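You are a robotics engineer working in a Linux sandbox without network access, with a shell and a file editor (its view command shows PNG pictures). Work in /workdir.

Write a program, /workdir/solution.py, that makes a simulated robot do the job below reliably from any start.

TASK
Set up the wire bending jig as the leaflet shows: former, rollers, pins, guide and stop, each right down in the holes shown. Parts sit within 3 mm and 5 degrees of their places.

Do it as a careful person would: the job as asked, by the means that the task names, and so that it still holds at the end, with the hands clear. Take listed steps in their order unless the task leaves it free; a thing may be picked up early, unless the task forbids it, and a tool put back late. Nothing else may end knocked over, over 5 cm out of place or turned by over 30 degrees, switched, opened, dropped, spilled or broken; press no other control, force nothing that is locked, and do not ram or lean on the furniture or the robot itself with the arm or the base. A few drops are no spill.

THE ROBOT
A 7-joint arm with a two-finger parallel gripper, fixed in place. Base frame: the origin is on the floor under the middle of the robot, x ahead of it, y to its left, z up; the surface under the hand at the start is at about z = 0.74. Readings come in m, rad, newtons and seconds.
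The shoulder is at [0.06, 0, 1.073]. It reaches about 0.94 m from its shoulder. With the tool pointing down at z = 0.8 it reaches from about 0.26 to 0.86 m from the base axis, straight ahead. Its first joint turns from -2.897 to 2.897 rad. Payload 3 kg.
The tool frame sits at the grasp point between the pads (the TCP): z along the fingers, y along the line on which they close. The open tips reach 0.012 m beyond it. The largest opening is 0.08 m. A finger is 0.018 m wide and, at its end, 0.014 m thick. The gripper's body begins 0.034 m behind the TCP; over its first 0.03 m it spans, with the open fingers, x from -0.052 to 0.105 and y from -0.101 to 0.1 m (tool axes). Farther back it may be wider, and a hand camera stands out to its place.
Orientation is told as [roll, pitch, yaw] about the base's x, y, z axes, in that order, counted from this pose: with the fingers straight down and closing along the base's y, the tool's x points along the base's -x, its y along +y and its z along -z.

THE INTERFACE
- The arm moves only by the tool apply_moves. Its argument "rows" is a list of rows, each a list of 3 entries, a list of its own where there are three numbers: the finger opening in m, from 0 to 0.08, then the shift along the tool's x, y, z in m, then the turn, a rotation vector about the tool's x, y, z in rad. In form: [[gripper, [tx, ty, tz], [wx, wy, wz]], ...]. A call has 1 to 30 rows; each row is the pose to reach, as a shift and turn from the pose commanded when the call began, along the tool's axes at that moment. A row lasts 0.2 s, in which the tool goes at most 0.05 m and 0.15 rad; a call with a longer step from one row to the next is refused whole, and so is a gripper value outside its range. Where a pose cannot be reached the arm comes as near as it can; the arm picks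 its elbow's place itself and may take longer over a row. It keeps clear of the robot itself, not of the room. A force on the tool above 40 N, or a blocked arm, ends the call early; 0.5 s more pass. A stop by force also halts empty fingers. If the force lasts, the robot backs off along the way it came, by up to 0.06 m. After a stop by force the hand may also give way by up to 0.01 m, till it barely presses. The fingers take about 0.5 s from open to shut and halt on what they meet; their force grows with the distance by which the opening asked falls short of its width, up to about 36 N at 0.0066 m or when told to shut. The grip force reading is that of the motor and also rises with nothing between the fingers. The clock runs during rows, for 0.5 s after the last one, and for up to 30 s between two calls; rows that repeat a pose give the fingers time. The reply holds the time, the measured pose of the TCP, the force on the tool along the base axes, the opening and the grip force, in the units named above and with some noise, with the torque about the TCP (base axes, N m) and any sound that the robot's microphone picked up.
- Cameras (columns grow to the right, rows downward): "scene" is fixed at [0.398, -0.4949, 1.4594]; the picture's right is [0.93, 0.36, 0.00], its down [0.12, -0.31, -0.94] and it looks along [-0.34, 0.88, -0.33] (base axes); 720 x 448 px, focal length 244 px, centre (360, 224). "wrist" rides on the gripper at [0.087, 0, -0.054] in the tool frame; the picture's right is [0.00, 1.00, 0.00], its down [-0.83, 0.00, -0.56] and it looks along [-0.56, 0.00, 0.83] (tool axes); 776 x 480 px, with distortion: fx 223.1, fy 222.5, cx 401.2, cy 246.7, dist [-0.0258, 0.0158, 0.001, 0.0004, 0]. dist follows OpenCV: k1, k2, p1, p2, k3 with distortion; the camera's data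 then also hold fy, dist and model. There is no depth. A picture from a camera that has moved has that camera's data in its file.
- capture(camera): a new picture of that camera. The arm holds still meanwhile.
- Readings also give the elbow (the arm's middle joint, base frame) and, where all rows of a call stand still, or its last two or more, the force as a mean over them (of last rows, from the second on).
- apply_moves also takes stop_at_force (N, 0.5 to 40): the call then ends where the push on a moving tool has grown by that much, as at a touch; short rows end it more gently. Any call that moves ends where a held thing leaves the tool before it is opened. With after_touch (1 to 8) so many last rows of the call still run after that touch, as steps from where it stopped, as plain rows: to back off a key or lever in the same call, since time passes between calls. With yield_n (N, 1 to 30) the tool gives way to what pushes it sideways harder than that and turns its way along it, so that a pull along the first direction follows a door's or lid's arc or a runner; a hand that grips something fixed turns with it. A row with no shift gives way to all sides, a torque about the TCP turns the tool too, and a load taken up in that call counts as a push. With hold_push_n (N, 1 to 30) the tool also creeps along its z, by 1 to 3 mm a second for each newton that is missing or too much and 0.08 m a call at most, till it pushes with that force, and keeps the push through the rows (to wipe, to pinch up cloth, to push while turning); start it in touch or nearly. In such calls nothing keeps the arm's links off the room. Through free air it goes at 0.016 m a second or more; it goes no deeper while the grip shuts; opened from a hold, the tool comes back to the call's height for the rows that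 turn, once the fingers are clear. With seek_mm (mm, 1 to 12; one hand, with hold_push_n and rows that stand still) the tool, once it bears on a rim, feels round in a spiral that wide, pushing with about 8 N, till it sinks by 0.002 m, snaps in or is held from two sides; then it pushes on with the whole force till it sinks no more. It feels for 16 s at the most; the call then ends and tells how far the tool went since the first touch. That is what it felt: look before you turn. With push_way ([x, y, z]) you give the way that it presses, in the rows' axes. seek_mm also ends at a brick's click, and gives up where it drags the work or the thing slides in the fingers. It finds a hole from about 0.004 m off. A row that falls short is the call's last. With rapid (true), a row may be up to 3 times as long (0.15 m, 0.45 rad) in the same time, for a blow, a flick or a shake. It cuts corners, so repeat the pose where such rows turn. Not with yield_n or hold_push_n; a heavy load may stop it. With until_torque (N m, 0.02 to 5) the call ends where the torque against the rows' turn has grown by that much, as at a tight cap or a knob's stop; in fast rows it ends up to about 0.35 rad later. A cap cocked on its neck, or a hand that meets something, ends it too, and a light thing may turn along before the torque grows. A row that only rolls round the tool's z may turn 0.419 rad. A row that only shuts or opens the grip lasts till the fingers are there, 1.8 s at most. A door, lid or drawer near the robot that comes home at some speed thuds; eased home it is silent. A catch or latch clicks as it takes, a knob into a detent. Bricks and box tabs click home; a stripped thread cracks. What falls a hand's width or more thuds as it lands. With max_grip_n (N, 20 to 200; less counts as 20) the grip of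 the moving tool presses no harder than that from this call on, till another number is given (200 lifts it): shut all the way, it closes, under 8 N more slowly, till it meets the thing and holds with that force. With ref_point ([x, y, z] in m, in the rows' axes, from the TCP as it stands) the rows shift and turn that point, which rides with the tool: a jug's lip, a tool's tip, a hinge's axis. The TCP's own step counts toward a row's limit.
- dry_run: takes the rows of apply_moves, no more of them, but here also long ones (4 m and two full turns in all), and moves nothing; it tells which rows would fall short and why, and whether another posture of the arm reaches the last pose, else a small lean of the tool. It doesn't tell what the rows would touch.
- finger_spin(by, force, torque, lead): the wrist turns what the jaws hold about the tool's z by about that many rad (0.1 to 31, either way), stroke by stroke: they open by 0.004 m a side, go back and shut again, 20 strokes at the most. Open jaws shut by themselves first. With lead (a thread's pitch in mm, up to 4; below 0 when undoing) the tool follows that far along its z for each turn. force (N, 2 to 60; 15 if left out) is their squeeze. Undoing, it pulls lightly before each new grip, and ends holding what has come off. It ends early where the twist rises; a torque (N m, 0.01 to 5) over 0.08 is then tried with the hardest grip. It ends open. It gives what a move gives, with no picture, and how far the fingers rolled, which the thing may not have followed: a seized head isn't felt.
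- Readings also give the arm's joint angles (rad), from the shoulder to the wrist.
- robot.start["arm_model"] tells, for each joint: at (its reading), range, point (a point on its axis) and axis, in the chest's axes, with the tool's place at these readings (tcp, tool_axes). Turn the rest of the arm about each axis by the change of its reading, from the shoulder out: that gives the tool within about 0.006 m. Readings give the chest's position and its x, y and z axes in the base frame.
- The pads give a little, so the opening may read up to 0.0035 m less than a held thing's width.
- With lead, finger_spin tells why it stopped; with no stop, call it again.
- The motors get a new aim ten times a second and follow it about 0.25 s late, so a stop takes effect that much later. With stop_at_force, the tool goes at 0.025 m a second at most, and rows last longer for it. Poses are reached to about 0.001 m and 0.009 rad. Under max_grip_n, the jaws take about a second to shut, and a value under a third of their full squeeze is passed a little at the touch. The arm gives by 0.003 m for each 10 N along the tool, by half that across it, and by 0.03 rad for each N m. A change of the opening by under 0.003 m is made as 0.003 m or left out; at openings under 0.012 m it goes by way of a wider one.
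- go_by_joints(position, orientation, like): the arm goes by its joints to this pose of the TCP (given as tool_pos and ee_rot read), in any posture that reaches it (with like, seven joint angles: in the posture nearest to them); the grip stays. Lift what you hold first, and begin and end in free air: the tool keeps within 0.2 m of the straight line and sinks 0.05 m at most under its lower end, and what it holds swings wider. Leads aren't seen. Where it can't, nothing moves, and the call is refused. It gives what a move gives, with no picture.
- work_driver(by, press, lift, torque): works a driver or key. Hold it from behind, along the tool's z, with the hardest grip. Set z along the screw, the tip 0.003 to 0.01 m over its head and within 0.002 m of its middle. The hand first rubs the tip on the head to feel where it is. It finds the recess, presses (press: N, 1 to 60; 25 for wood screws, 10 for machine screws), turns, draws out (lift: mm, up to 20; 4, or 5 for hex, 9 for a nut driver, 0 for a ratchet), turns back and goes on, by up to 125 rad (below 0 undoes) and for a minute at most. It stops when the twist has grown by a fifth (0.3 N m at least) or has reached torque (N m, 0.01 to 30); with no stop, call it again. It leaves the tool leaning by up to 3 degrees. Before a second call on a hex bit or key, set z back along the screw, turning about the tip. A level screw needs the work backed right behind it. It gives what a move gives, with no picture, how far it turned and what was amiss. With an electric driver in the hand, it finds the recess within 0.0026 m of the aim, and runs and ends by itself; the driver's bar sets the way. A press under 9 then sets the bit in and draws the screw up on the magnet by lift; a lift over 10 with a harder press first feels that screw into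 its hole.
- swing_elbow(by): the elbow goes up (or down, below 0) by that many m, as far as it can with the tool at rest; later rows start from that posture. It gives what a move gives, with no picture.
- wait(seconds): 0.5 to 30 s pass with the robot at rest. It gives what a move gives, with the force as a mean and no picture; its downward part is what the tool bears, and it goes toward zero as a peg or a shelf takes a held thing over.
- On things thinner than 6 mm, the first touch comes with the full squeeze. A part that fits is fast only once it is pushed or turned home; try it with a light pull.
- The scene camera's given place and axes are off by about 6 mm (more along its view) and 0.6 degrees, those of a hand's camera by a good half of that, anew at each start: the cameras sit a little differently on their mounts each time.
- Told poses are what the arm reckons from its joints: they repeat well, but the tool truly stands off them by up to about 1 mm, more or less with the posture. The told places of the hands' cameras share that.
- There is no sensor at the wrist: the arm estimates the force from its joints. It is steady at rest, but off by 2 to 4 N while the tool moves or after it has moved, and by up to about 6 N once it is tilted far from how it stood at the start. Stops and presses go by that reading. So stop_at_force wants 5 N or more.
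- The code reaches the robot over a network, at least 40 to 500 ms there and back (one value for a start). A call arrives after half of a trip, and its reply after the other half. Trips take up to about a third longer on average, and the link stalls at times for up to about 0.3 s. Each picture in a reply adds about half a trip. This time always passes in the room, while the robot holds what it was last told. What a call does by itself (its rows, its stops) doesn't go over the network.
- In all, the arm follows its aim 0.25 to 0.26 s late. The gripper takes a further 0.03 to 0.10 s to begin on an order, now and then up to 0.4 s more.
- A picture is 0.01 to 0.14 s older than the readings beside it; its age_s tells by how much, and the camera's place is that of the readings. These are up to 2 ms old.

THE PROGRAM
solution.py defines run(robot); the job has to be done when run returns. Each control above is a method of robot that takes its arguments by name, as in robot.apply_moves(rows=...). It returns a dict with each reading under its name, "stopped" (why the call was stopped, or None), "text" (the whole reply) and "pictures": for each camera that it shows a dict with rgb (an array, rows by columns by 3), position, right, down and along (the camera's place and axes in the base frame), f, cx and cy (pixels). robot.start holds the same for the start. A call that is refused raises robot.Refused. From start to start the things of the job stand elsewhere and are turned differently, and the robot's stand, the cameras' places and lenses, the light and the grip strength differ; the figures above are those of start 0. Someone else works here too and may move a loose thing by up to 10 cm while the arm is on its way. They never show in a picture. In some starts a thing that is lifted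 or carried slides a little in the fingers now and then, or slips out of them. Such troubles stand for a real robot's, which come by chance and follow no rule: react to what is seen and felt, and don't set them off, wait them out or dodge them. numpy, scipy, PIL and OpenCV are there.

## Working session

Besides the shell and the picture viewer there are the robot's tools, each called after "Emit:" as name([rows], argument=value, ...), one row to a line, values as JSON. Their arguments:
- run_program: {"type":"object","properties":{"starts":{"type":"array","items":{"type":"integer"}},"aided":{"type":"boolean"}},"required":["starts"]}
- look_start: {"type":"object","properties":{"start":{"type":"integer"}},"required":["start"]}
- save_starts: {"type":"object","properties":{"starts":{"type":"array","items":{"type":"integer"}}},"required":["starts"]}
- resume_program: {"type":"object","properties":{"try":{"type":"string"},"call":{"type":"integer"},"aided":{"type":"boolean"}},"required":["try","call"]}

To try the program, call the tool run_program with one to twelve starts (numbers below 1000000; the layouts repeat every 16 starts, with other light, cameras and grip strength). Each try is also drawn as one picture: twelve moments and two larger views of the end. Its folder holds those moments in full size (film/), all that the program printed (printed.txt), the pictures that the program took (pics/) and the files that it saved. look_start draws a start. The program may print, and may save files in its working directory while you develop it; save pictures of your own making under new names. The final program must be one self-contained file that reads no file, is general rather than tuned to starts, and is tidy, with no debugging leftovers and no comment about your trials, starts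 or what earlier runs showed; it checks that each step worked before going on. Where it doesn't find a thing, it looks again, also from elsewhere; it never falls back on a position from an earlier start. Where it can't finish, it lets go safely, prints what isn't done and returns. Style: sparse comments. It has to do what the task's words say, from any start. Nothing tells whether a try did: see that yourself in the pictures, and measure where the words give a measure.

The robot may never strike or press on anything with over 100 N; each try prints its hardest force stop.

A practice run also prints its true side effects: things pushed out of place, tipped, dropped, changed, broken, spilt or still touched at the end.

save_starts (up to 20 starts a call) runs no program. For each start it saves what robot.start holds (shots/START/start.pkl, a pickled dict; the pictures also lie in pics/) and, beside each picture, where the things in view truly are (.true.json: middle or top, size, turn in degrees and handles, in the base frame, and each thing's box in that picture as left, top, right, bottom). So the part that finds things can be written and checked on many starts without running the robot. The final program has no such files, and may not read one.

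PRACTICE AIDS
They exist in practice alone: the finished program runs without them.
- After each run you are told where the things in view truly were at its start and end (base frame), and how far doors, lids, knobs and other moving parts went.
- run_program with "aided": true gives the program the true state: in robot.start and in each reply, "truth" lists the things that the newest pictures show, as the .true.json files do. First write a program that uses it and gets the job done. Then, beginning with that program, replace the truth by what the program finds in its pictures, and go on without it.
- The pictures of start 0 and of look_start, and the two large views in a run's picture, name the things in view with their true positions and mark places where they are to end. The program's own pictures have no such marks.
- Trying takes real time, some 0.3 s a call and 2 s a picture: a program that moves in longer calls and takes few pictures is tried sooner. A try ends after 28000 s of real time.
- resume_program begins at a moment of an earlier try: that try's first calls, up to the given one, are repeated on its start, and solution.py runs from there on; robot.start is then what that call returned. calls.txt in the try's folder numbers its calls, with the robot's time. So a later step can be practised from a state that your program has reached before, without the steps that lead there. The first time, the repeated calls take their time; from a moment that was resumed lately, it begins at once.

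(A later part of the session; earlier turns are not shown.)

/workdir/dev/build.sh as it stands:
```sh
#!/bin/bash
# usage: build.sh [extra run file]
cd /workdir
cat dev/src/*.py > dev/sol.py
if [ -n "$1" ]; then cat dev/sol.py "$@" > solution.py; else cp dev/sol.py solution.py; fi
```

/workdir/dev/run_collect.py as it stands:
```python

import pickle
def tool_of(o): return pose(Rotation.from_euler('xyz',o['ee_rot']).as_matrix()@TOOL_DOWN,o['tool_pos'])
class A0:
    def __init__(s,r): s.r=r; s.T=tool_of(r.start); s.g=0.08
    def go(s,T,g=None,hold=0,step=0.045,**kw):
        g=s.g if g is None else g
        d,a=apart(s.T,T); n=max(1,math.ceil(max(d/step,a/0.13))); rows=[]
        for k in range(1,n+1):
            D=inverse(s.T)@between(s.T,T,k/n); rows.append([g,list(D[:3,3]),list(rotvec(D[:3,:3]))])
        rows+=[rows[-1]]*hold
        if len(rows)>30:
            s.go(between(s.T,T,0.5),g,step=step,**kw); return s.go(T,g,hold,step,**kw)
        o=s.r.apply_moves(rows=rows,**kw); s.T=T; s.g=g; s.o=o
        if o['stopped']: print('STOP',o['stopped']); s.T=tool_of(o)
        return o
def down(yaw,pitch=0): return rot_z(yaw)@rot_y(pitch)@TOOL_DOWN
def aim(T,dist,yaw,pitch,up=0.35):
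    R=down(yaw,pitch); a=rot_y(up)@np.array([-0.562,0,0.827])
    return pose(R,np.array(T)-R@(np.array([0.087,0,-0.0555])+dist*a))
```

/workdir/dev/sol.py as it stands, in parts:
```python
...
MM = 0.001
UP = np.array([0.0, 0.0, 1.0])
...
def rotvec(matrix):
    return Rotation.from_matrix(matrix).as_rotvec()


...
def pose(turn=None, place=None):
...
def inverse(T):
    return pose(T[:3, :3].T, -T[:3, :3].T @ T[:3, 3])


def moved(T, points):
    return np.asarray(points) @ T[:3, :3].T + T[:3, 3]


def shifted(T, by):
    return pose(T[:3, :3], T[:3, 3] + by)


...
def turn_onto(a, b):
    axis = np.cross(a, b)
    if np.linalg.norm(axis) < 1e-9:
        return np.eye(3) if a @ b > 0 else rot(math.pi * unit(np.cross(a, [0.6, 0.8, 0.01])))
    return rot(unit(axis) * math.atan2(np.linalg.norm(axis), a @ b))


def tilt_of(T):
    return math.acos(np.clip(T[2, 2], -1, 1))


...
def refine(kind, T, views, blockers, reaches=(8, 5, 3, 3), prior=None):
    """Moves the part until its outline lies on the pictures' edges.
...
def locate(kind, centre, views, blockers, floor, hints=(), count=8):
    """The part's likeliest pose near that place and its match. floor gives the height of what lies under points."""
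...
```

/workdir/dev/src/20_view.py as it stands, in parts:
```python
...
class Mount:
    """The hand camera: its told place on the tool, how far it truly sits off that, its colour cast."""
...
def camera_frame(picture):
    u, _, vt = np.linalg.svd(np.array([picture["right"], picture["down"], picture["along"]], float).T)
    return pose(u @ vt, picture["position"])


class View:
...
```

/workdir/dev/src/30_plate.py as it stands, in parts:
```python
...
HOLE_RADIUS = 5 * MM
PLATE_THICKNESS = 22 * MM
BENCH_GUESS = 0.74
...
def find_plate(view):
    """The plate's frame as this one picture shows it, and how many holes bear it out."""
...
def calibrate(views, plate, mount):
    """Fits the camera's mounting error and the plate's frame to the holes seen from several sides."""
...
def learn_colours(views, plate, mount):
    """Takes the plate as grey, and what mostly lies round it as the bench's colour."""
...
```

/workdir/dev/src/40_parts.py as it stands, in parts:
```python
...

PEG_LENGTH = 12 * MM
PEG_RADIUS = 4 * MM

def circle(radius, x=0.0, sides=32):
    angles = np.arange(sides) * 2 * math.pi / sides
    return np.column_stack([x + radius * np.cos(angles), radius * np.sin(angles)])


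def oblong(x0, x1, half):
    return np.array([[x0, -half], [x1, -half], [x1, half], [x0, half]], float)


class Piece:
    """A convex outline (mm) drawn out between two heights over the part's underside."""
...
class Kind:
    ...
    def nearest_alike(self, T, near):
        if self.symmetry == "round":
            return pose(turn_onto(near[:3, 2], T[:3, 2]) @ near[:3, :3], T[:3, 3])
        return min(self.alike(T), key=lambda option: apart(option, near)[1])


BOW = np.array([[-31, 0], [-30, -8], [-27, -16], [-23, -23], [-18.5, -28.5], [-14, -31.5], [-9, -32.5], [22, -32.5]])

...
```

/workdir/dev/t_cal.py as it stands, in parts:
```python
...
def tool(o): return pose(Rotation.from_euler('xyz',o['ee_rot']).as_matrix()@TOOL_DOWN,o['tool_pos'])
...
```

View /workdir/v/a.png

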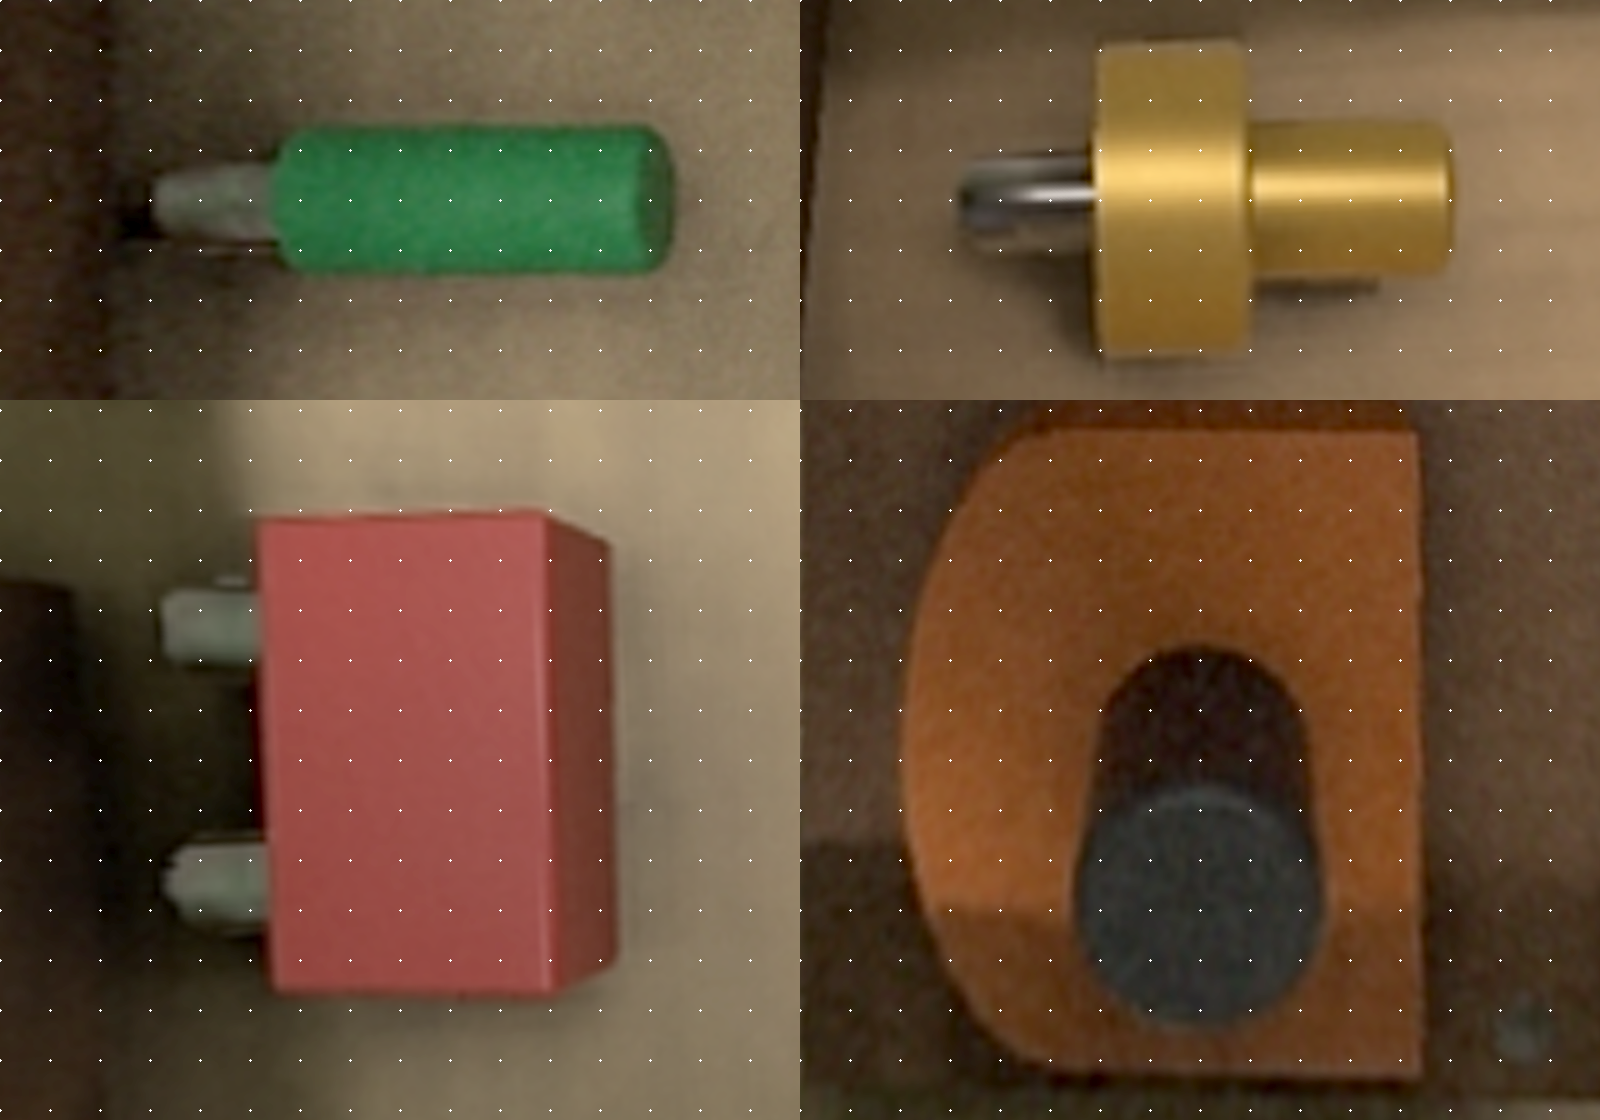

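```bash
cd /workdir; python3 - <<'EOF'
p='dev/src/40_parts.py'; s=open(p).read()
a=s.index("BOW = np.array"); 
s=s[:a]+'''BOW = np.array([[-30.5, 0], [-29.8, -7.5], [-28, -14.5], [-25.2, -21], [-21.7, -26.3], [-18, -30.3], [-15, -31.9],
                [-12, -32.3], [21.8, -32.3]])

# Places: along the plate, across it (mm from its middle hole) and the turn, as the leaflet's top view shows them.
FORMER = Kind("former", "orange", [Piece(np.vstack([BOW, BOW[:0:-1] * [1, -1]]), 0.4, 12.6, "orange"),
                                   Piece(circle(10.8), 12.6, 34, "black")], (-12.5, 12.5), "none", [(-62.5, 0, 0)])
ROLLER = Kind("roller", "brass", [Piece(circle(15.3), 0.2, 14.4, "brass"), Piece(circle(7.85), 14.4, 34.2, "brass")],
              (0,), "round", [(-25, 50, 0), (-25, -50, 0)])
PIN = Kind("pin", "green", [Piece(circle(7.3), -0.3, 34.3, "green")], (0,), "round", [(25, 25, 0), (25, -25, 0)])
GUIDE = Kind("guide", "blue", [Piece(oblong(-21.7, 21.7, 9.6), -0.4, 4, "blue"),
                               Piece(oblong(-21.7, -3.2, 9.6), 4, 28.8, "blue"),
                               Piece(oblong(3.2, 21.7, 9.6), 4, 28.8, "blue")],
             (-12.5, 12.5), "twofold", [(75, 37.5, 90)])
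STOP = Kind("stop", "red", [Piece(oblong(-21.7, 21.7, 9.6), 0, 28.8, "red")],
            (-12.5, 12.5), "twofold", [(100, -37.5, 90)])
KINDS = [FORMER, ROLLER, PIN, GUIDE, STOP]
'''
s=s.replace("PEG_LENGTH = 12 * MM\nPEG_RADIUS = 4 * MM","PEG_LENGTH = 13.5 * MM\nPEG_RADIUS = 4.4 * MM")
open(p,'w').write(s)
p='dev/src/30_plate.py'; s=open(p).read()
s=s.replace("PLATE_THICKNESS = 22 * MM","PLATE_THICKNESS = 20.5 * MM")
open(p,'w').write(s)
EOF
cat > dev/r2.py <<'EOF'
np.set_printoptions(precision=4,suppress=True,linewidth=170)
class Floor:
    def __init__(s,l): s.level=l
    def __call__(s,p): return np.full(len(p),s.level)
def run(robot):
    a=A0(robot); log=[]
    c=robot.start['pictures']['wrist']; m=Mount(inverse(tool_of(robot.start))@camera_frame(c))
    def shot(T=None,tag=''):
        if T is not None: a.go(T,hold=1)
        c=robot.capture(camera='wrist')['pictures']['wrist']; log.append((tag,c,a.o['grip_width'],tool_of(a.o)))
        return View(c,m,a.o['grip_width'])
    def show(tag,o): print(tag,o['t'],o['tool_pos'],o['ee_rot'],o['ft_force'],o['torque'],o['grip_width'],o['grasp_force'],o['stopped'],[k for k in o if 'sound' in k or 'hear' in k])
    P,n=find_plate(View(c,m,0.08)); C=P[:3,3]
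    vs=[shot(aim(C,d,y,p)) for d,y,p in [(0.2,0,-0.25),(0.19,0,0.35),(0.2,1.5,0),(0.2,-1.5,0)]]
    P=calibrate(vs,P,m); learn_colours(vs,P,m); print(P[:3,3],m.error)
    fl=Floor(P[2,3]-PLATE_THICKNESS)
    for u,v in ((0.0125,-0.0125),):
        X=moved(P,[u,v,0.012+0.008]); a.go(pose(down(0),X+[0,0,0.05]),g=0.012); show('pre',a.go(pose(down(0),X),hold=2))
        for k in range(6):
            o=a.go(shifted(a.T,[0,0,-0.002]),hold=3); show('z %.4f'%(a.T[2,3]-0.012-P[2,3]),o)
        a.go(pose(down(0),X+[0,0,0.1]),g=0.08)
    things=robot.start['truth']
    for kind,name,k,offs in ((FORMER,'bow former',0,[(0,0),(0.0015,0),(0,0.0025)]),(PIN,'bending pin',0,[(0,0),(0.001,0),(0.002,0),(0,0.003),(0.004,0)]),(STOP,'stop block',0,[(0,0),(0.002,0)])):
        t=[t for t in things if t['name']==name][k]; cen=np.array(t['centre'])
        a.go(pose(down(0),[a.T[0,3],a.T[1,3],0.9]))
        vs=[shot(aim(cen,0.15,y,0,0.15)) for y in (-0.9,0.9,0)]
        T,f=locate(kind,cen,vs,[],fl); print(name,T[:3,3],f,np.degrees(tilt_of(T)))
        T=pose(turn_onto(T[:3,2],UP)@T[:3,:3],T[:3,3])
        goal=P@kind.places[0]
        if kind is STOP:
            yaw=math.atan2(T[1,0],T[0,0]); yaw=(yaw+math.pi/2)%math.pi-math.pi/2
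        else: yaw=0
        G=pose(down(yaw),moved(T,[0,0,kind.top-0.007]))
        a.go(shifted(G,[0,0,0.04]),g=0.045); shot(None,'pre'); show('down',a.go(G,step=0.01,stop_at_force=6))
        show('close',a.go(G,g=0.0,hold=3)); shot(None,'closed')
        show('lift',a.go(shifted(G,[0,0,0.06]),step=0.015,hold=1)); v=shot(None,'lifted')
        H=inverse(G)@T
        T2,ag=refine(kind,v.tool@H,[v],[]); print('in hand',ag,(inverse(v.tool)@T2)[:3,3]-H[:3,3],rotvec((inverse(v.tool)@T2)[:3,:3]@H[:3,:3].T))
        goal=kind.nearest_alike(goal,pose(down(0))@H)
        for off in offs:
            Q=shifted(goal@inverse(H),[*off,0])
            a.go(shifted(Q,[0,0,0.06])); show('hover',a.go(shifted(Q,[0,0,0.017]),step=0.015,hold=1)); v=shot(None,'hover')
            T2,ag=refine(kind,v.tool@H,[v],[]); print('  in hand',ag,(inverse(v.tool)@T2)[:3,3]-H[:3,3],rotvec((inverse(v.tool)@T2)[:3,:3]@H[:3,:3].T))
            o=a.go(shifted(Q,[0,0,-0.006]),step=0.0015,stop_at_force=8); show('insert %s'%(off,),o); print('   depth',(a.T[:3,3]-Q[:3,3])*1000)
            if off is offs[0]: print(o['text'])
            shot(None,'in')
            if off is not offs[-1]: a.go(shifted(a.T,[0,0,0.03]),step=0.005)
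        show('open',a.go(a.T,g=0.04,hold=2)); a.go(shifted(a.T,[0,0,0.06]),g=0.04,step=0.015); a.go(a.T,g=0.08)
        vs=[shot(aim(goal[:3,3],0.15,y,0,0.15),'check') for y in (-0.9,0.9)]
        T2,ag=refine(kind,goal,vs,[]); print('placed',ag,(T2[:3,3]-goal[:3,3])*1000,np.degrees(tilt_of(T2)))
    pickle.dump(dict(log=log,P=P,m=m),open('log.pkl','wb')) if False else pickle.dump(dict(log=log,P=P,err=m.error,told=m.told,grey=m.grey,bench=m.bench),open('log.pkl','wb'))
EOF
dev/build.sh dev/run_collect.py dev/r2.py
```

```text
(no output)
```

Emit:
run_program(starts=[15], aided=true)

```text
start 15: the program ran to its end; ended at 245 s after 137 calls; force stops 0; side effects: none; picture: runs/009_start15/film.png
truly, at the start (base frame, m): bow former middle [0.735, 0.26, 0.768], turned -90.0 degrees; brass roller middle [0.75, 0.136, 0.768], turned -90.0 degrees; brass roller middle [0.713, -0.004, 0.764], turned -9.0 degrees; bending pin middle [0.59, 0.074, 0.764], turned -136.0 degrees; bending pin middle [0.605, 0.015, 0.764], turned 29.0 degrees; wire guide middle [0.657, 0.192, 0.758], turned 3.0 degrees; stop block middle [0.418, 0.018, 0.761], turned 46.0 degrees; scrap tray middle [0.56, 0.455, 0.752], turned -90.0 degrees
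truly, at the end (base frame, m): bow former middle [0.68, -0.121, 0.779], turned -90.0 degrees; brass roller middle [0.75, 0.136, 0.768], turned -90.0 degrees; brass roller middle [0.713, -0.004, 0.764], turned -9.0 degrees; bending pin middle [0.68, -0.213, 0.768], turned -91.0 degrees; bending pin middle [0.605, 0.015, 0.764], turned 29.0 degrees; wire guide middle [0.657, 0.192, 0.758], turned 3.0 degrees; stop block middle [0.638, -0.288, 0.767], turned 0.0 degrees; mesh tube middle [0.705, -0.385, 0.795], turned -90.0 degrees; feeder cone middle [0.595, -0.385, 0.757], turned -90.0 degrees; feeder dish middle [0.675, -0.675, 0.819], turned -90.0 degrees; bending jig leaflet middle [0.943, 0.049, 0.873], turned -90.0 degrees; peanut feeder leaflet middle [0.939, -0.6, 0.873], turned -90.0 degrees
3, 0.0197, 0.7746] [-0.003, 0.002, 0.792] [1.2, 0.2, 0.0] [-0.01, 0.08, 0.19] 0.0449 0.0 None []
close 207.9 [0.4181, 0.0195, 0.7748] [-0.003, 0.002, 0.792] [0.5, 0.2, -0.2] [-0.04, 0.03, 0.19] 0.0199 20.9 None []
lift 210.9 [0.4176, 0.0192, 0.8351] [-0.003, 0.002, 0.792] [0.1, 0.0, -1.7] [-0.06, 0.08, 0.14] 0.0199 21.2 None []
in hand 0.7752808988764045 [ 0.0035  0.0006 -0.0035] [-0.0021  0.0756  0.0012]
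hover 216.2 [0.6362, -0.2879, 0.7996] [-0.005, -0.001, -0.004] [-1.1, 0.6, -1.0] [-0.14, -0.18, 0.06] 0.0199 20.6 None []
  in hand 0.6111111111111112 [ 0.0047  0.0003 -0.004 ] [0.0096 0.0961 0.0081]
STOP stopped in row 8: the force on the tool changed by as much as was asked; the commanded pose now lies on the row's line, as far along as the tool got
insert (0, 0) 219.5 [0.6367, -0.2877, 0.7947] [-0.005, -0.002, -0.002] [-0.2, -0.1, -0.2] [0.02, 0.02, 0.07] 0.0199 20.3 stopped in row 8: the force on the tool changed by as much as was asked; the commanded pose now lies on the row's line, as far along as the tool got []
   depth [-0.4541  0.4118 11.2342]
t: 219.5
tool_pos: [0.6367, -0.2877, 0.7947]
ee_rot: [-0.005, -0.002, -0.002]
ft_force: [-0.2, -0.1, -0.2]
torque: [0.02, 0.02, 0.07]
grip_width: 0.0199
grasp_force: 20.3
joint angles: [-0.232, 0.707, -0.239, 1.826, 0.255, 0.635, -0.62]
elbow: [0.3141, -0.0799, 1.2609]
joints allow a turn about the tool's z of: [3.142, -3.665]
chest position: [-0.0002, 0.0001, 1.073]
chest axes: [[1.0, 0.0, 0.0], [0.0, 1.0, 0.0], [0.0, 0.0, 1.0]]
stopped in row 8: the force on the tool changed by as much as was asked; the commanded pose now lies on the row's line, as far along as the tool got
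hover 225.5 [0.6388, -0.2876, 0.7996] [0.002, 0.002, -0.004] [0.1, 0.2, -0.9] [-0.15, 0.0, 0.08] 0.0199 21.2 None []
  in hand 0.6222222222222222 [ 0.0046  0.0007 -0.0039] [-0.0063  0.0963 -0.0018]
STOP stopped in row 16: the force on the tool changed by as much as was asked; the commanded pose now lies on the row's line, as far along as the tool got
insert (0.002, 0) 230.7 [0.639, -0.2881, 0.7806] [0.002, 0.0, -0.002] [-1.9, 0.6, 1.1] [-0.05, -0.18, 0.15] 0.0199 21.3 stopped in row 16: the force on the tool changed by as much as was asked; the commanded pose now lies on the row's line, as far along as the tool got []
   depth [-0.1541  0.0118 -2.8658]
open 233.2 [0.639, -0.2881, 0.7806] [0.002, 0.0, -0.004] [-1.0, 0.3, 0.7] [-0.04, -0.15, 0.15] 0.0399 0.3 None []
placed 0.9831932773109243 [ 0.2603  0.1828 -0.9916] 0.3587411842643936
```

```bash
cd /workdir; cat $(ls -d runs/* | tail -1)/printed.txt | cut -c1-220 | head -90
```

```text
[ 0.6747 -0.1881  0.7617] [ 0.0011 -0.0018 -0.0019 -0.0043 -0.0009  0.0058]
pre 24.0 [0.6622, -0.2012, 0.782] [0.0, 0.0, -0.003] [0.2, 0.9, 1.7] [-0.1, 0.04, 0.12] 0.012 0.0 None []
z 0.0060 25.8 [0.6621, -0.2009, 0.7797] [0.0, 0.0, -0.003] [0.0, 0.5, 1.7] [-0.09, -0.06, 0.09] 0.012 0.0 None []
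z 0.0040 27.6 [0.6622, -0.2011, 0.7779] [0.0, 0.0, -0.003] [0.2, -0.2, 2.2] [-0.02, 0.06, 0.07] 0.012 0.1 None []
z 0.0020 29.4 [0.6623, -0.2011, 0.776] [0.0, 0.0, -0.003] [-0.1, 0.2, 1.3] [-0.01, 0.05, 0.06] 0.012 0.0 None []
z 0.0000 31.2 [0.6622, -0.2011, 0.774] [0.0, 0.0, -0.003] [-0.1, 0.1, 1.6] [0.04, -0.05, 0.08] 0.012 0.0 None []
z -0.0020 33.0 [0.6622, -0.2009, 0.7723] [0.0, 0.0, -0.003] [-0.2, -0.3, 2.0] [-0.02, -0.08, 0.04] 0.012 0.1 None []
z -0.0040 34.7 [0.6622, -0.2009, 0.7723] [0.0, 0.0, -0.003] [-1.6, 0.3, 5.4] [-0.01, -0.05, 0.06] 0.012 0.1 None []
bow former [0.7349 0.2556 0.7587] 0.9364163230853524 1.5190640968390938
down 55.0 [0.7349, 0.2557, 0.7859] [0.001, 0.002, 0.0] [-0.3, 0.1, 1.4] [-0.04, -0.09, -0.03] 0.0447 0.1 None []
close 57.0 [0.735, 0.2556, 0.7861] [0.003, 0.002, 0.001] [-0.8, 0.5, 2.1] [-0.09, 0.01, -0.04] 0.0214 21.2 None []
lift 59.8 [0.735, 0.2554, 0.8456] [0.003, 0.002, 0.001] [-0.5, 0.9, -3.5] [-0.2, 0.02, -0.04] 0.0214 21.2 None []
in hand 0.872 [0.0033 0.0007 0.0006] [0.0262 0.1557 0.0232]
hover 65.1 [0.6745, -0.1258, 0.806] [0.0, 0.0, -0.012] [-0.1, 0.9, -2.7] [-0.15, 0.13, 0.17] 0.0214 21.5 None []
  in hand 0.9365079365079365 [0.0034 0.0007 0.0007] [0.0319 0.1618 0.0318]
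STOP stopped in row 16: the force on the tool changed by as much as was asked; the commanded pose now lies on the row's line, as far along as the tool got
insert (0, 0) 70.0 [0.6749, -0.1257, 0.7879] [0.0, 0.0, -0.012] [-0.2, -0.1, -1.2] [0.0, 0.01, 0.06] 0.0214 20.7 stopped in row 16: the force on the tool changed by as much as was asked; the commanded pose now lies on th
   depth [ 0.1353 -0.0626 -0.7658]
t: 70.0
tool_pos: [0.6749, -0.1257, 0.7879]
ee_rot: [0.0, 0.0, -0.012]
ft_force: [-0.2, -0.1, -1.2]
torque: [0.0, 0.01, 0.06]
grip_width: 0.0214
grasp_force: 20.7
joint angles: [-0.066, 0.67, -0.136, 1.895, 0.155, 0.586, -0.291]
elbow: [0.3192, -0.0277, 1.2701]
joints allow a turn about the tool's z of: [2.793, -4.014]
chest position: [-0.0001, 0.0001, 1.073]
chest axes: [[1.0, 0.0, -0.0001], [0.0, 1.0, 0.0], [0.0001, 0.0, 1.0]]
stopped in row 16: the force on the tool changed by as much as was asked; the commanded pose now lies on the row's line, as far along as the tool got
hover 76.3 [0.6756, -0.1255, 0.8061] [0.002, -0.002, -0.012] [-0.6, -0.3, -2.2] [-0.14, -0.06, 0.05] 0.0211 20.9 None []
  in hand 0.9076923076923077 [0.0041 0.0005 0.006 ] [0.0334 0.1649 0.0266]
STOP stopped in row 12: the force on the tool changed by as much as was asked; the commanded pose now lies on the row's line, as far along as the tool got
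insert (0.0015, 0) 80.2 [0.6751, -0.1256, 0.7943] [0.002, 0.002, -0.012] [-4.0, 0.6, -0.9] [-0.18, 0.06, -0.04] 0.0211 20.9 stopped in row 12: the force on the tool changed by as much as was asked; the commanded pose now
   depth [-1.1647  0.0374  5.6342]
hover 86.2 [0.676, -0.1228, 0.8075] [0.0, -0.005, -0.012] [1.4, 0.9, 3.1] [-0.13, -0.04, 0.09] 0.0211 21.0 None []
  in hand 0.8939393939393939 [0.0045 0.0004 0.0055] [0.0398 0.1817 0.0348]
STOP stopped in row 4: the force on the tool changed by as much as was asked; the commanded pose now lies on the row's line, as far along as the tool got
insert (0, 0.0025) 88.7 [0.676, -0.1229, 0.8074] [0.0, 0.0, -0.012] [-0.3, 0.2, -1.0] [-0.14, -0.02, 0.12] 0.0211 20.8 stopped in row 4: the force on the tool changed by as much as was asked; the commanded pose now lies 
   depth [ 1.2353  0.2374 18.7342]
open 91.2 [0.6753, -0.1232, 0.8075] [0.002, 0.0, -0.012] [0.1, -0.1, -0.2] [-0.05, 0.0, 0.15] 0.0402 0.0 None []
placed 0.631578947368421 [ 0.1558  3.8252 13.0896] 1.5679254393264652
bending pin [0.5899 0.0742 0.7545] 0.9453812609872175 0.38551446450952426
down 120.3 [0.5888, 0.0735, 0.7805] [0.0, 0.0, 0.007] [-0.6, 0.0, 1.2] [-0.07, -0.11, 0.14] 0.0449 0.0 None []
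close 122.3 [0.5889, 0.0735, 0.7809] [0.0, -0.002, 0.007] [-0.5, 0.0, 1.3] [-0.07, -0.12, 0.15] 0.0144 20.7 None []
lift 124.9 [0.5885, 0.0735, 0.8407] [0.0, 0.0, 0.007] [-0.3, 0.0, -1.3] [-0.11, 0.09, 0.06] 0.0144 21.0 None []
in hand 0.7096774193548387 [-0.0027  0.0005 -0.0003] [ 0.0116  0.002  -0.0466]
hover 129.8 [0.6996, -0.2137, 0.8066] [0.0, -0.002, 0.007] [-1.0, 0.3, 0.3] [0.03, -0.09, 0.12] 0.0144 21.3 None []
  in hand 1.0 [-0.0016  0.0004 -0.0013] [ 0.004  -0.0425  0.0971]
STOP stopped in row 16: the force on the tool changed by as much as was asked; the commanded pose now lies on the row's line, as far along as the tool got
insert (0, 0) 135.0 [0.6992, -0.2134, 0.787] [0.0, -0.002, 0.007] [-1.2, -0.7, 1.1] [0.02, -0.07, 0.11] 0.0144 21.1 stopped in row 16: the force on the tool changed by as much as was asked; the commanded pose now lies on
   depth [-0.5051 -0.2456 -1.9658]
t: 135.0
tool_pos: [0.6992, -0.2134, 0.787]
ee_rot: [0.0, -0.002, 0.007]
ft_force: [-1.2, -0.7, 1.1]
torque: [0.02, -0.07, 0.11]
grip_width: 0.0144
grasp_force: 21.1
joint angles: [-0.225, 0.78, -0.106, 1.686, 0.119, 0.681, -0.4]
elbow: [0.3311, -0.0711, 1.24]
joints allow a turn about the tool's z of: [2.793, -3.84]
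chest position: [-0.0002, 0.0001, 1.073]
chest axes: [[1.0, 0.0, 0.0], [0.0, 1.0, 0.0], [0.0, 0.0, 1.0]]
stopped in row 16: the force on the tool changed by as much as was asked; the commanded pose now lies on the row's line, as far along as the tool got
hover 141.1 [0.7009, -0.2129, 0.8059] [0.0, -0.002, -0.001] [-1.5, 1.4, 0.6] [-0.24, -0.06, 0.13] 0.0144 21.0 None []
  in hand 1.0 [-0.0011  0.0006 -0.002 ] [-0.0042 -0.079   0.0761]
STOP stopped in row 8: the force on the tool changed by as much as was asked; the commanded pose now lies on the row's line, as far along as the tool got
insert (0.001, 0) 144.3 [0.7016, -0.2132, 0.8009] [0.0, -0.002, -0.001] [-0.9, 0.8, 1.2] [-0.2, 0.04, 0.01] 0.0144 20.8 stopped in row 8: the force on the tool changed by as much as was asked; the commanded pose now lies
   depth [ 0.8949 -0.0456 11.9342]
hover 150.5 [0.7006, -0.213, 0.806] [0.0, -0.002, -0.001] [-0.4, -0.5, 0.9] [0.03, -0.16, 0.08] 0.0144 20.7 None []
  in hand 1.0 [-0.0013  0.0005 -0.0017] [-0.0024 -0.0645  0.1534]
STOP stopped in row 8: the force on the tool changed by as much as was asked; the commanded pose now lies on the row's line, as far along as the tool got
insert (0.002, 0) 153.7 [0.7012, -0.2128, 0.8009] [0.0, -0.002, -0.001] [0.2, 0.3, 1.2] [-0.13, 0.1, 0.06] 0.0144 20.9 stopped in row 8: the force on the tool changed by as much as was asked; the commanded pose now lies 
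   depth [-0.5051  0.3544 11.9342]
hover 159.8 [0.6997, -0.2105, 0.8057] [-0.003, 0.002, -0.004] [-0.5, 0.2, 1.5] [-0.11, 0.02, 0.14] 0.0144 20.6 None []
  in hand 0.9032258064516129 [-0.0016  0.0005 -0.0012] [ 0.0014 -0.0365  0.0489]
STOP stopped in row 8: the force on the tool changed by as much as was asked; the commanded pose now lies on the row's line, as far along as the tool got
insert (0, 0.003) 163.0 [0.6996, -0.2108, 0.8008] [-0.003, 0.003, -0.004] [-0.7, 0.8, 2.1] [-0.13, -0.07, 0.13] 0.0144 21.1 stopped in row 8: the force on the tool changed by as much as was asked; the commanded pose now 
   depth [-0.1051 -0.6456 11.8342]
hover 169.1 [0.7042, -0.2126, 0.8061] [0.003, 0.004, 0.007] [0.4, -0.1, -0.1] [-0.17, 0.02, 0.06] 0.0144 20.6 None []
  in hand 1.0 [-0.0014  0.0005 -0.0014] [-0.0026 -0.0457  0.1245]
STOP stopped in row 8: the force on the tool changed by as much as was asked; the commanded pose now lies on the row's line, as far along as the tool got
insert (0.004, 0) 172.4 [0.7045, -0.2131, 0.8008] [0.003, 0.004, 0.007] [-0.7, -0.7, 2.0] [0.01, -0.12, 0.03] 0.0144 20.8 stopped in row 8: the force on the tool changed by as much as was asked; the commanded pose now li
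   depth [ 0.7949  0.0544 11.8342]
open 174.9 [0.7044, -0.2131, 0.8008] [0.003, 0.004, 0.007] [-0.8, -0.7, 1.5] [0.01, -0.1, 0.04] 0.0405 0.0 None []
placed 0.1095890410958904 [-13.19     0.17     6.3241] 27.914969993157623
stop block [0.4178 0.0178 0.7545] 0.9543942501667048 0.7755284552018857
down 205.9 [0.4183, 0.0197, 0.7746] [-0.003, 0.002, 0.792] [1.2, 0.2, 0.0] [-0.01, 0.08, 0.19] 0.0449 0.0 None []
```

```bash
cd /workdir; ls; ls dev dev/src; wc -l dev/src/*; cat dev/build.sh; cat dev/src/10_head.py dev/src/20_view.py
```

```text
dev
pics
runs
shots
solution.py
start0
v
dev:
base.py
build.sh
cache_16.pkl
cache_17.pkl
cache_18.pkl
cache_19.pkl
cache_20.pkl
cache_21.pkl
cache_22.pkl
cache_23.pkl
cache_24.pkl
cache_25.pkl
cache_26.pkl
cache_27.pkl
cache_28.pkl
cache_29.pkl
cache_30.pkl
cache_31.pkl
cam0.py
data.py
dims.py
handgrid.py
mos.py
poses.pkl
r1.py
r2.py
run_collect.py
sol.py
src
t1.py
t2.py
t3.py
t4.py
t4.txt
t5.py
t_cal.py

dev/src:
10_head.py
20_view.py
30_plate.py
40_parts.py
45_fit.py
  136 dev/src/10_head.py
  129 dev/src/20_view.py
  145 dev/src/30_plate.py
   86 dev/src/40_parts.py
  254 dev/src/45_fit.py
  750 total
#!/bin/bash
# usage: build.sh [extra run file]
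cd /workdir
cat dev/src/*.py > dev/sol.py
if [ -n "$1" ]; then cat dev/sol.py "$@" > solution.py; else cp dev/sol.py solution.py; fi
"""Sets up the wire bending jig: former, rollers, pins, guide and stop."""
import math

import cv2
import numpy as np
from scipy import ndimage
from scipy.optimize import least_squares
from scipy.spatial.transform import Rotation

MM = 0.001
UP = np.array([0.0, 0.0, 1.0])
TOOL_DOWN = np.diag([-1.0, 1.0, -1.0])


class Retry(Exception):
    """A step did not work out, but the job can go on after a new look."""


# ---------------------------------------------------------------- geometry

def rot(vector):
    return Rotation.from_rotvec(vector).as_matrix()


def rotvec(matrix):
    return Rotation.from_matrix(matrix).as_rotvec()


def rot_x(angle):
    return rot([angle, 0, 0])


def rot_y(angle):
    return rot([0, angle, 0])


def rot_z(angle):
    return rot([0, 0, angle])


def pose(turn=None, place=None):
    out = np.eye(4)
    if turn is not None:
        out[:3, :3] = turn
    if place is not None:
        out[:3, 3] = place
    return out


def inverse(T):
    return pose(T[:3, :3].T, -T[:3, :3].T @ T[:3, 3])


def moved(T, points):
    return np.asarray(points) @ T[:3, :3].T + T[:3, 3]


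def shifted(T, by):
    return pose(T[:3, :3], T[:3, 3] + by)


def between(A, B, share):
    turn = rot(share * rotvec(B[:3, :3] @ A[:3, :3].T))
    return pose(turn @ A[:3, :3], A[:3, 3] + share * (B[:3, 3] - A[:3, 3]))


def apart(A, B):
    return np.linalg.norm(A[:3, 3] - B[:3, 3]), np.linalg.norm(rotvec(A[:3, :3].T @ B[:3, :3]))


def unit(vector):
    return vector / np.maximum(np.linalg.norm(vector, axis=-1, keepdims=True), 1e-12)


def turn_onto(a, b):
    axis = np.cross(a, b)
    if np.linalg.norm(axis) < 1e-9:
        return np.eye(3) if a @ b > 0 else rot(math.pi * unit(np.cross(a, [0.6, 0.8, 0.01])))
    return rot(unit(axis) * math.atan2(np.linalg.norm(axis), a @ b))


def tilt_of(T):
    return math.acos(np.clip(T[2, 2], -1, 1))


def disc(radius):
    size = 2 * int(radius) + 1
    return cv2.getStructuringElement(cv2.MORPH_ELLIPSE, (size, size))


class Box:
    def __init__(self, frame, low, high):
        self.frame, self.low, self.high = frame, np.array(low, float), np.array(high, float)

    def placed(self, T):
        return Box(T @ self.frame, self.low, self.high)

    def cuts(self, origin, points, grow=0.0):
        """Whether the lines from origin to the points pass through the box."""
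        back = inverse(self.frame)
        start = moved(back, origin)
        way = moved(back, points) - start
        way = np.where(np.abs(way) < 1e-12, 1e-12, way)
        a, b = (self.low - grow - start) / way, (self.high + grow - start) / way
        enter, leave = np.minimum(a, b).max(-1), np.maximum(a, b).min(-1)
        return (enter < leave) & (leave > 0) & (enter < 1)

    def distance(self, points):
        local = moved(inverse(self.frame), points)
        gap = np.maximum(self.low - local, local - self.high)
        return np.linalg.norm(np.maximum(gap, 0), axis=-1) + np.minimum(gap.max(-1), 0)

    def skin(self, step):
        axes = [np.linspace(a, b, max(2, math.ceil((b - a) / step) + 1)) for a, b in zip(self.low, self.high)]
        grid = np.stack(np.meshgrid(*axes, indexing="ij"), -1).reshape(-1, 3)
        outer = (np.isclose(grid, self.low) | np.isclose(grid, self.high)).any(1)
        return moved(self.frame, grid[outer])


def box_mm(low, high, frame=None):
    return Box(np.eye(4) if frame is None else frame, np.array(low) * MM, np.array(high) * MM)


def finger_boxes(opening):
    half = opening / 2 / MM
    right = [box_mm([-9, half, -6], [9, half + 14.5, 12]),
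             box_mm([-10, -3.5, -23], [10, 3.5, 0], pose(rot_x(0.62), np.array([0, half + 11.5, -5]) * MM)),
             box_mm([-10.5, half + 13, -36], [10.5, half + 28, -23])]
    return right + [box.placed(pose(rot_z(math.pi))) for box in right]


PALM = [box_mm([-20, -102, -62], [20, 102, -34]), box_mm([-30, -102, -115], [30, 102, -62])]
HAND_BODY = PALM + [box_mm([-53, -17, -84], [-20, 17, -45]),
                    box_mm([-14, -15, -26], [14, 15, 1], pose(rot_y(-0.597), np.array([84, 0, -54]) * MM)),
                    box_mm([30, -7, -100], [80, 7, -68]),
                    box_mm([-44, -92, -160], [44, 44, -112])]


# ---------------------------------------------------------------- cameras

def sample(image, uv):
    """Values of the image at pixel positions of any array shape."""
    flat = np.asarray(uv, np.float32).reshape(-1, 2)
    count = len(flat)
    grid = np.zeros((max(1, math.ceil(count / 1024)) * 1024, 2), np.float32)
    grid[:count] = np.clip(flat, -50, 5000)
    out = cv2.remap(image, grid.reshape(-1, 1024, 2), None, cv2.INTER_LINEAR, borderMode=cv2.BORDER_REPLICATE)
    return out.reshape((-1,) + image.shape[2:])[:count].reshape(np.shape(uv)[:-1] + image.shape[2:])


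def chroma(colour):
    return np.log((colour[..., ::2] + 4) / (colour[..., 1:2] + 4))


def ramp(value, zero, one):
    return np.clip((value - zero) / (one - zero), 0, 1)


class Mount:
    """The hand camera: its told place on the tool, how far it truly sits off that, its colour cast."""

    def __init__(self, told):
        self.told = told
        self.grey = np.zeros(2, np.float32)
        self.bench = np.zeros(2, np.float32)
        self.error = np.zeros(6)
        self.doubt = 6 * MM
        self.masks = {}

    def offset(self):
        return pose(rot(self.error[3:]), self.error[:3])

    def settle(self, error):
        self.error, self.doubt, self.masks = error, 1.2 * MM, {}


def camera_frame(picture):
    u, _, vt = np.linalg.svd(np.array([picture["right"], picture["down"], picture["along"]], float).T)
    return pose(u @ vt, picture["position"])


class View:
    def __init__(self, picture, mount, opening):
        self.rgb = np.ascontiguousarray(picture["rgb"][..., :3])
        self.image = self.rgb.astype(np.float32)
        self.told = camera_frame(picture)
        self.mount, self.opening = mount, opening
        self.tool = self.told @ inverse(mount.told)
        self.focal = np.array([picture["f"], picture.get("fy", picture["f"])], float)
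        self.centre = np.array([picture["cx"], picture["cy"]], float)
        self.dist = np.array(picture.get("dist", np.zeros(5)), float)
        self.nudge = np.eye(4)
        self.colours = None

    @property
    def frame(self):
        return self.told @ self.mount.offset() @ self.nudge

    def project(self, points, frame=None):
        local = moved(inverse(self.frame if frame is None else frame), points)
        depth = np.maximum(local[..., 2], 1e-3)
        x, y = np.clip(local[..., 0] / depth, -3, 3), np.clip(local[..., 1] / depth, -3, 3)
        k1, k2, p1, p2, k3 = self.dist
        r = x * x + y * y
        gain = 1 + r * (k1 + r * (k2 + r * k3))
        u = x * gain + 2 * p1 * x * y + p2 * (r + 2 * x * x)
        v = y * gain + p1 * (r + 2 * y * y) + 2 * p2 * x * y
        return np.stack([u, v], -1) * self.focal + self.centre

    def rays(self, uv):
        matrix = np.array([[self.focal[0], 0, self.centre[0]], [0, self.focal[1], self.centre[1]], [0, 0, 1]])
        flat = cv2.undistortPoints(np.asarray(uv, float).reshape(-1, 1, 2), matrix, self.dist)[:, 0]
        return unit(np.column_stack([flat, np.ones(len(flat))])) @ self.frame[:3, :3].T

    def onto_level(self, uv, height):
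        eye, rays = self.frame[:3, 3], self.rays(uv)
        return eye + rays * ((height - eye[2]) / np.minimum(rays[:, 2], -1e-3))[:, None]

    @property
    def free(self):
        """Pixels that the hand does not cover."""
        key = round(self.opening / (2 * MM))
        if key not in self.mount.masks:
            rows, columns = self.rgb.shape[:2]
            uv = np.stack(np.meshgrid(np.arange(0, columns, 2) + 0.5, np.arange(0, rows, 2) + 0.5), -1)
            eye = self.frame[:3, 3]
            ends = eye + 0.3 * self.rays(uv)
            covered = np.zeros(len(ends), bool)
            for box in finger_boxes(self.opening) + PALM:
                covered |= box.placed(self.tool).cuts(eye, ends, self.mount.doubt + MM)
            free = cv2.resize((~covered).reshape(uv.shape[:2]).astype(np.uint8), (columns, rows),
                              interpolation=cv2.INTER_NEAREST)
            free[:3], free[-3:], free[:, :3], free[:, -3:] = 0, 0, 0, 0
            self.mount.masks[key] = free
        return self.mount.masks[key]

    def colour(self, name):
        """How much each pixel looks like that material, from 0 to 1."""
        if self.colours is None:
            smooth = cv2.GaussianBlur(self.image, (0, 0), 0.8)
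            red, blue = np.moveaxis(chroma(smooth) - self.mount.grey, -1, 0)
            off_red, off_blue = red - self.mount.bench[0], blue - self.mount.bench[1]
            hue = -blue / np.maximum(red, 0.05)
            shade = ramp(smooth[..., 1], 100, 50)
            found = {
                "orange": ramp(red - 0.06 * shade, 0.46, 0.6) * ramp(hue, 0.45, 0.65) * ramp(hue, 2.4, 1.9),
                "brass": ramp(blue + 0.14 * shade, -0.44, -0.68) * ramp(hue, 1.75, 2.35) * ramp(red, 0.02, 0.14),
                "green": ramp(red, -0.12, -0.36) * ramp(blue, -0.1, -0.3),
                "blue": ramp(blue - red, 0.2, 0.55) * ramp(blue, -0.02, 0.12),
                "red": ramp(red, 0.45, 0.68) * ramp(hue, 0.65, 0.45),
                "wood": ramp(off_red, 0.05, 0.11) * ramp(red, 0.56, 0.46) * ramp(hue, 2.3, 1.7) * ramp(hue, 0.3, 0.45),
                "bench": (ramp(np.abs(off_red), 0.085, 0.055) * ramp(off_blue, 0.13, 0.08)
                          * ramp(off_blue + 0.12 * shade, -0.36, -0.24)),
                "paper": ramp(np.hypot(red - 0.05, blue + 0.04), 0.15, 0.09),
            }
            self.colours = {key: (255 * value).astype(np.uint8) for key, value in found.items()}
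        return self.colours[name]

    def lookup(self, image, uv):
        rows, columns = image.shape[:2]
        return image[np.clip(np.rint(uv[..., 1]), 0, rows - 1).astype(int),
                     np.clip(np.rint(uv[..., 0]), 0, columns - 1).astype(int)]

    def shows(self, points):
        return self.lookup(self.free, self.project(points)) > 0
```

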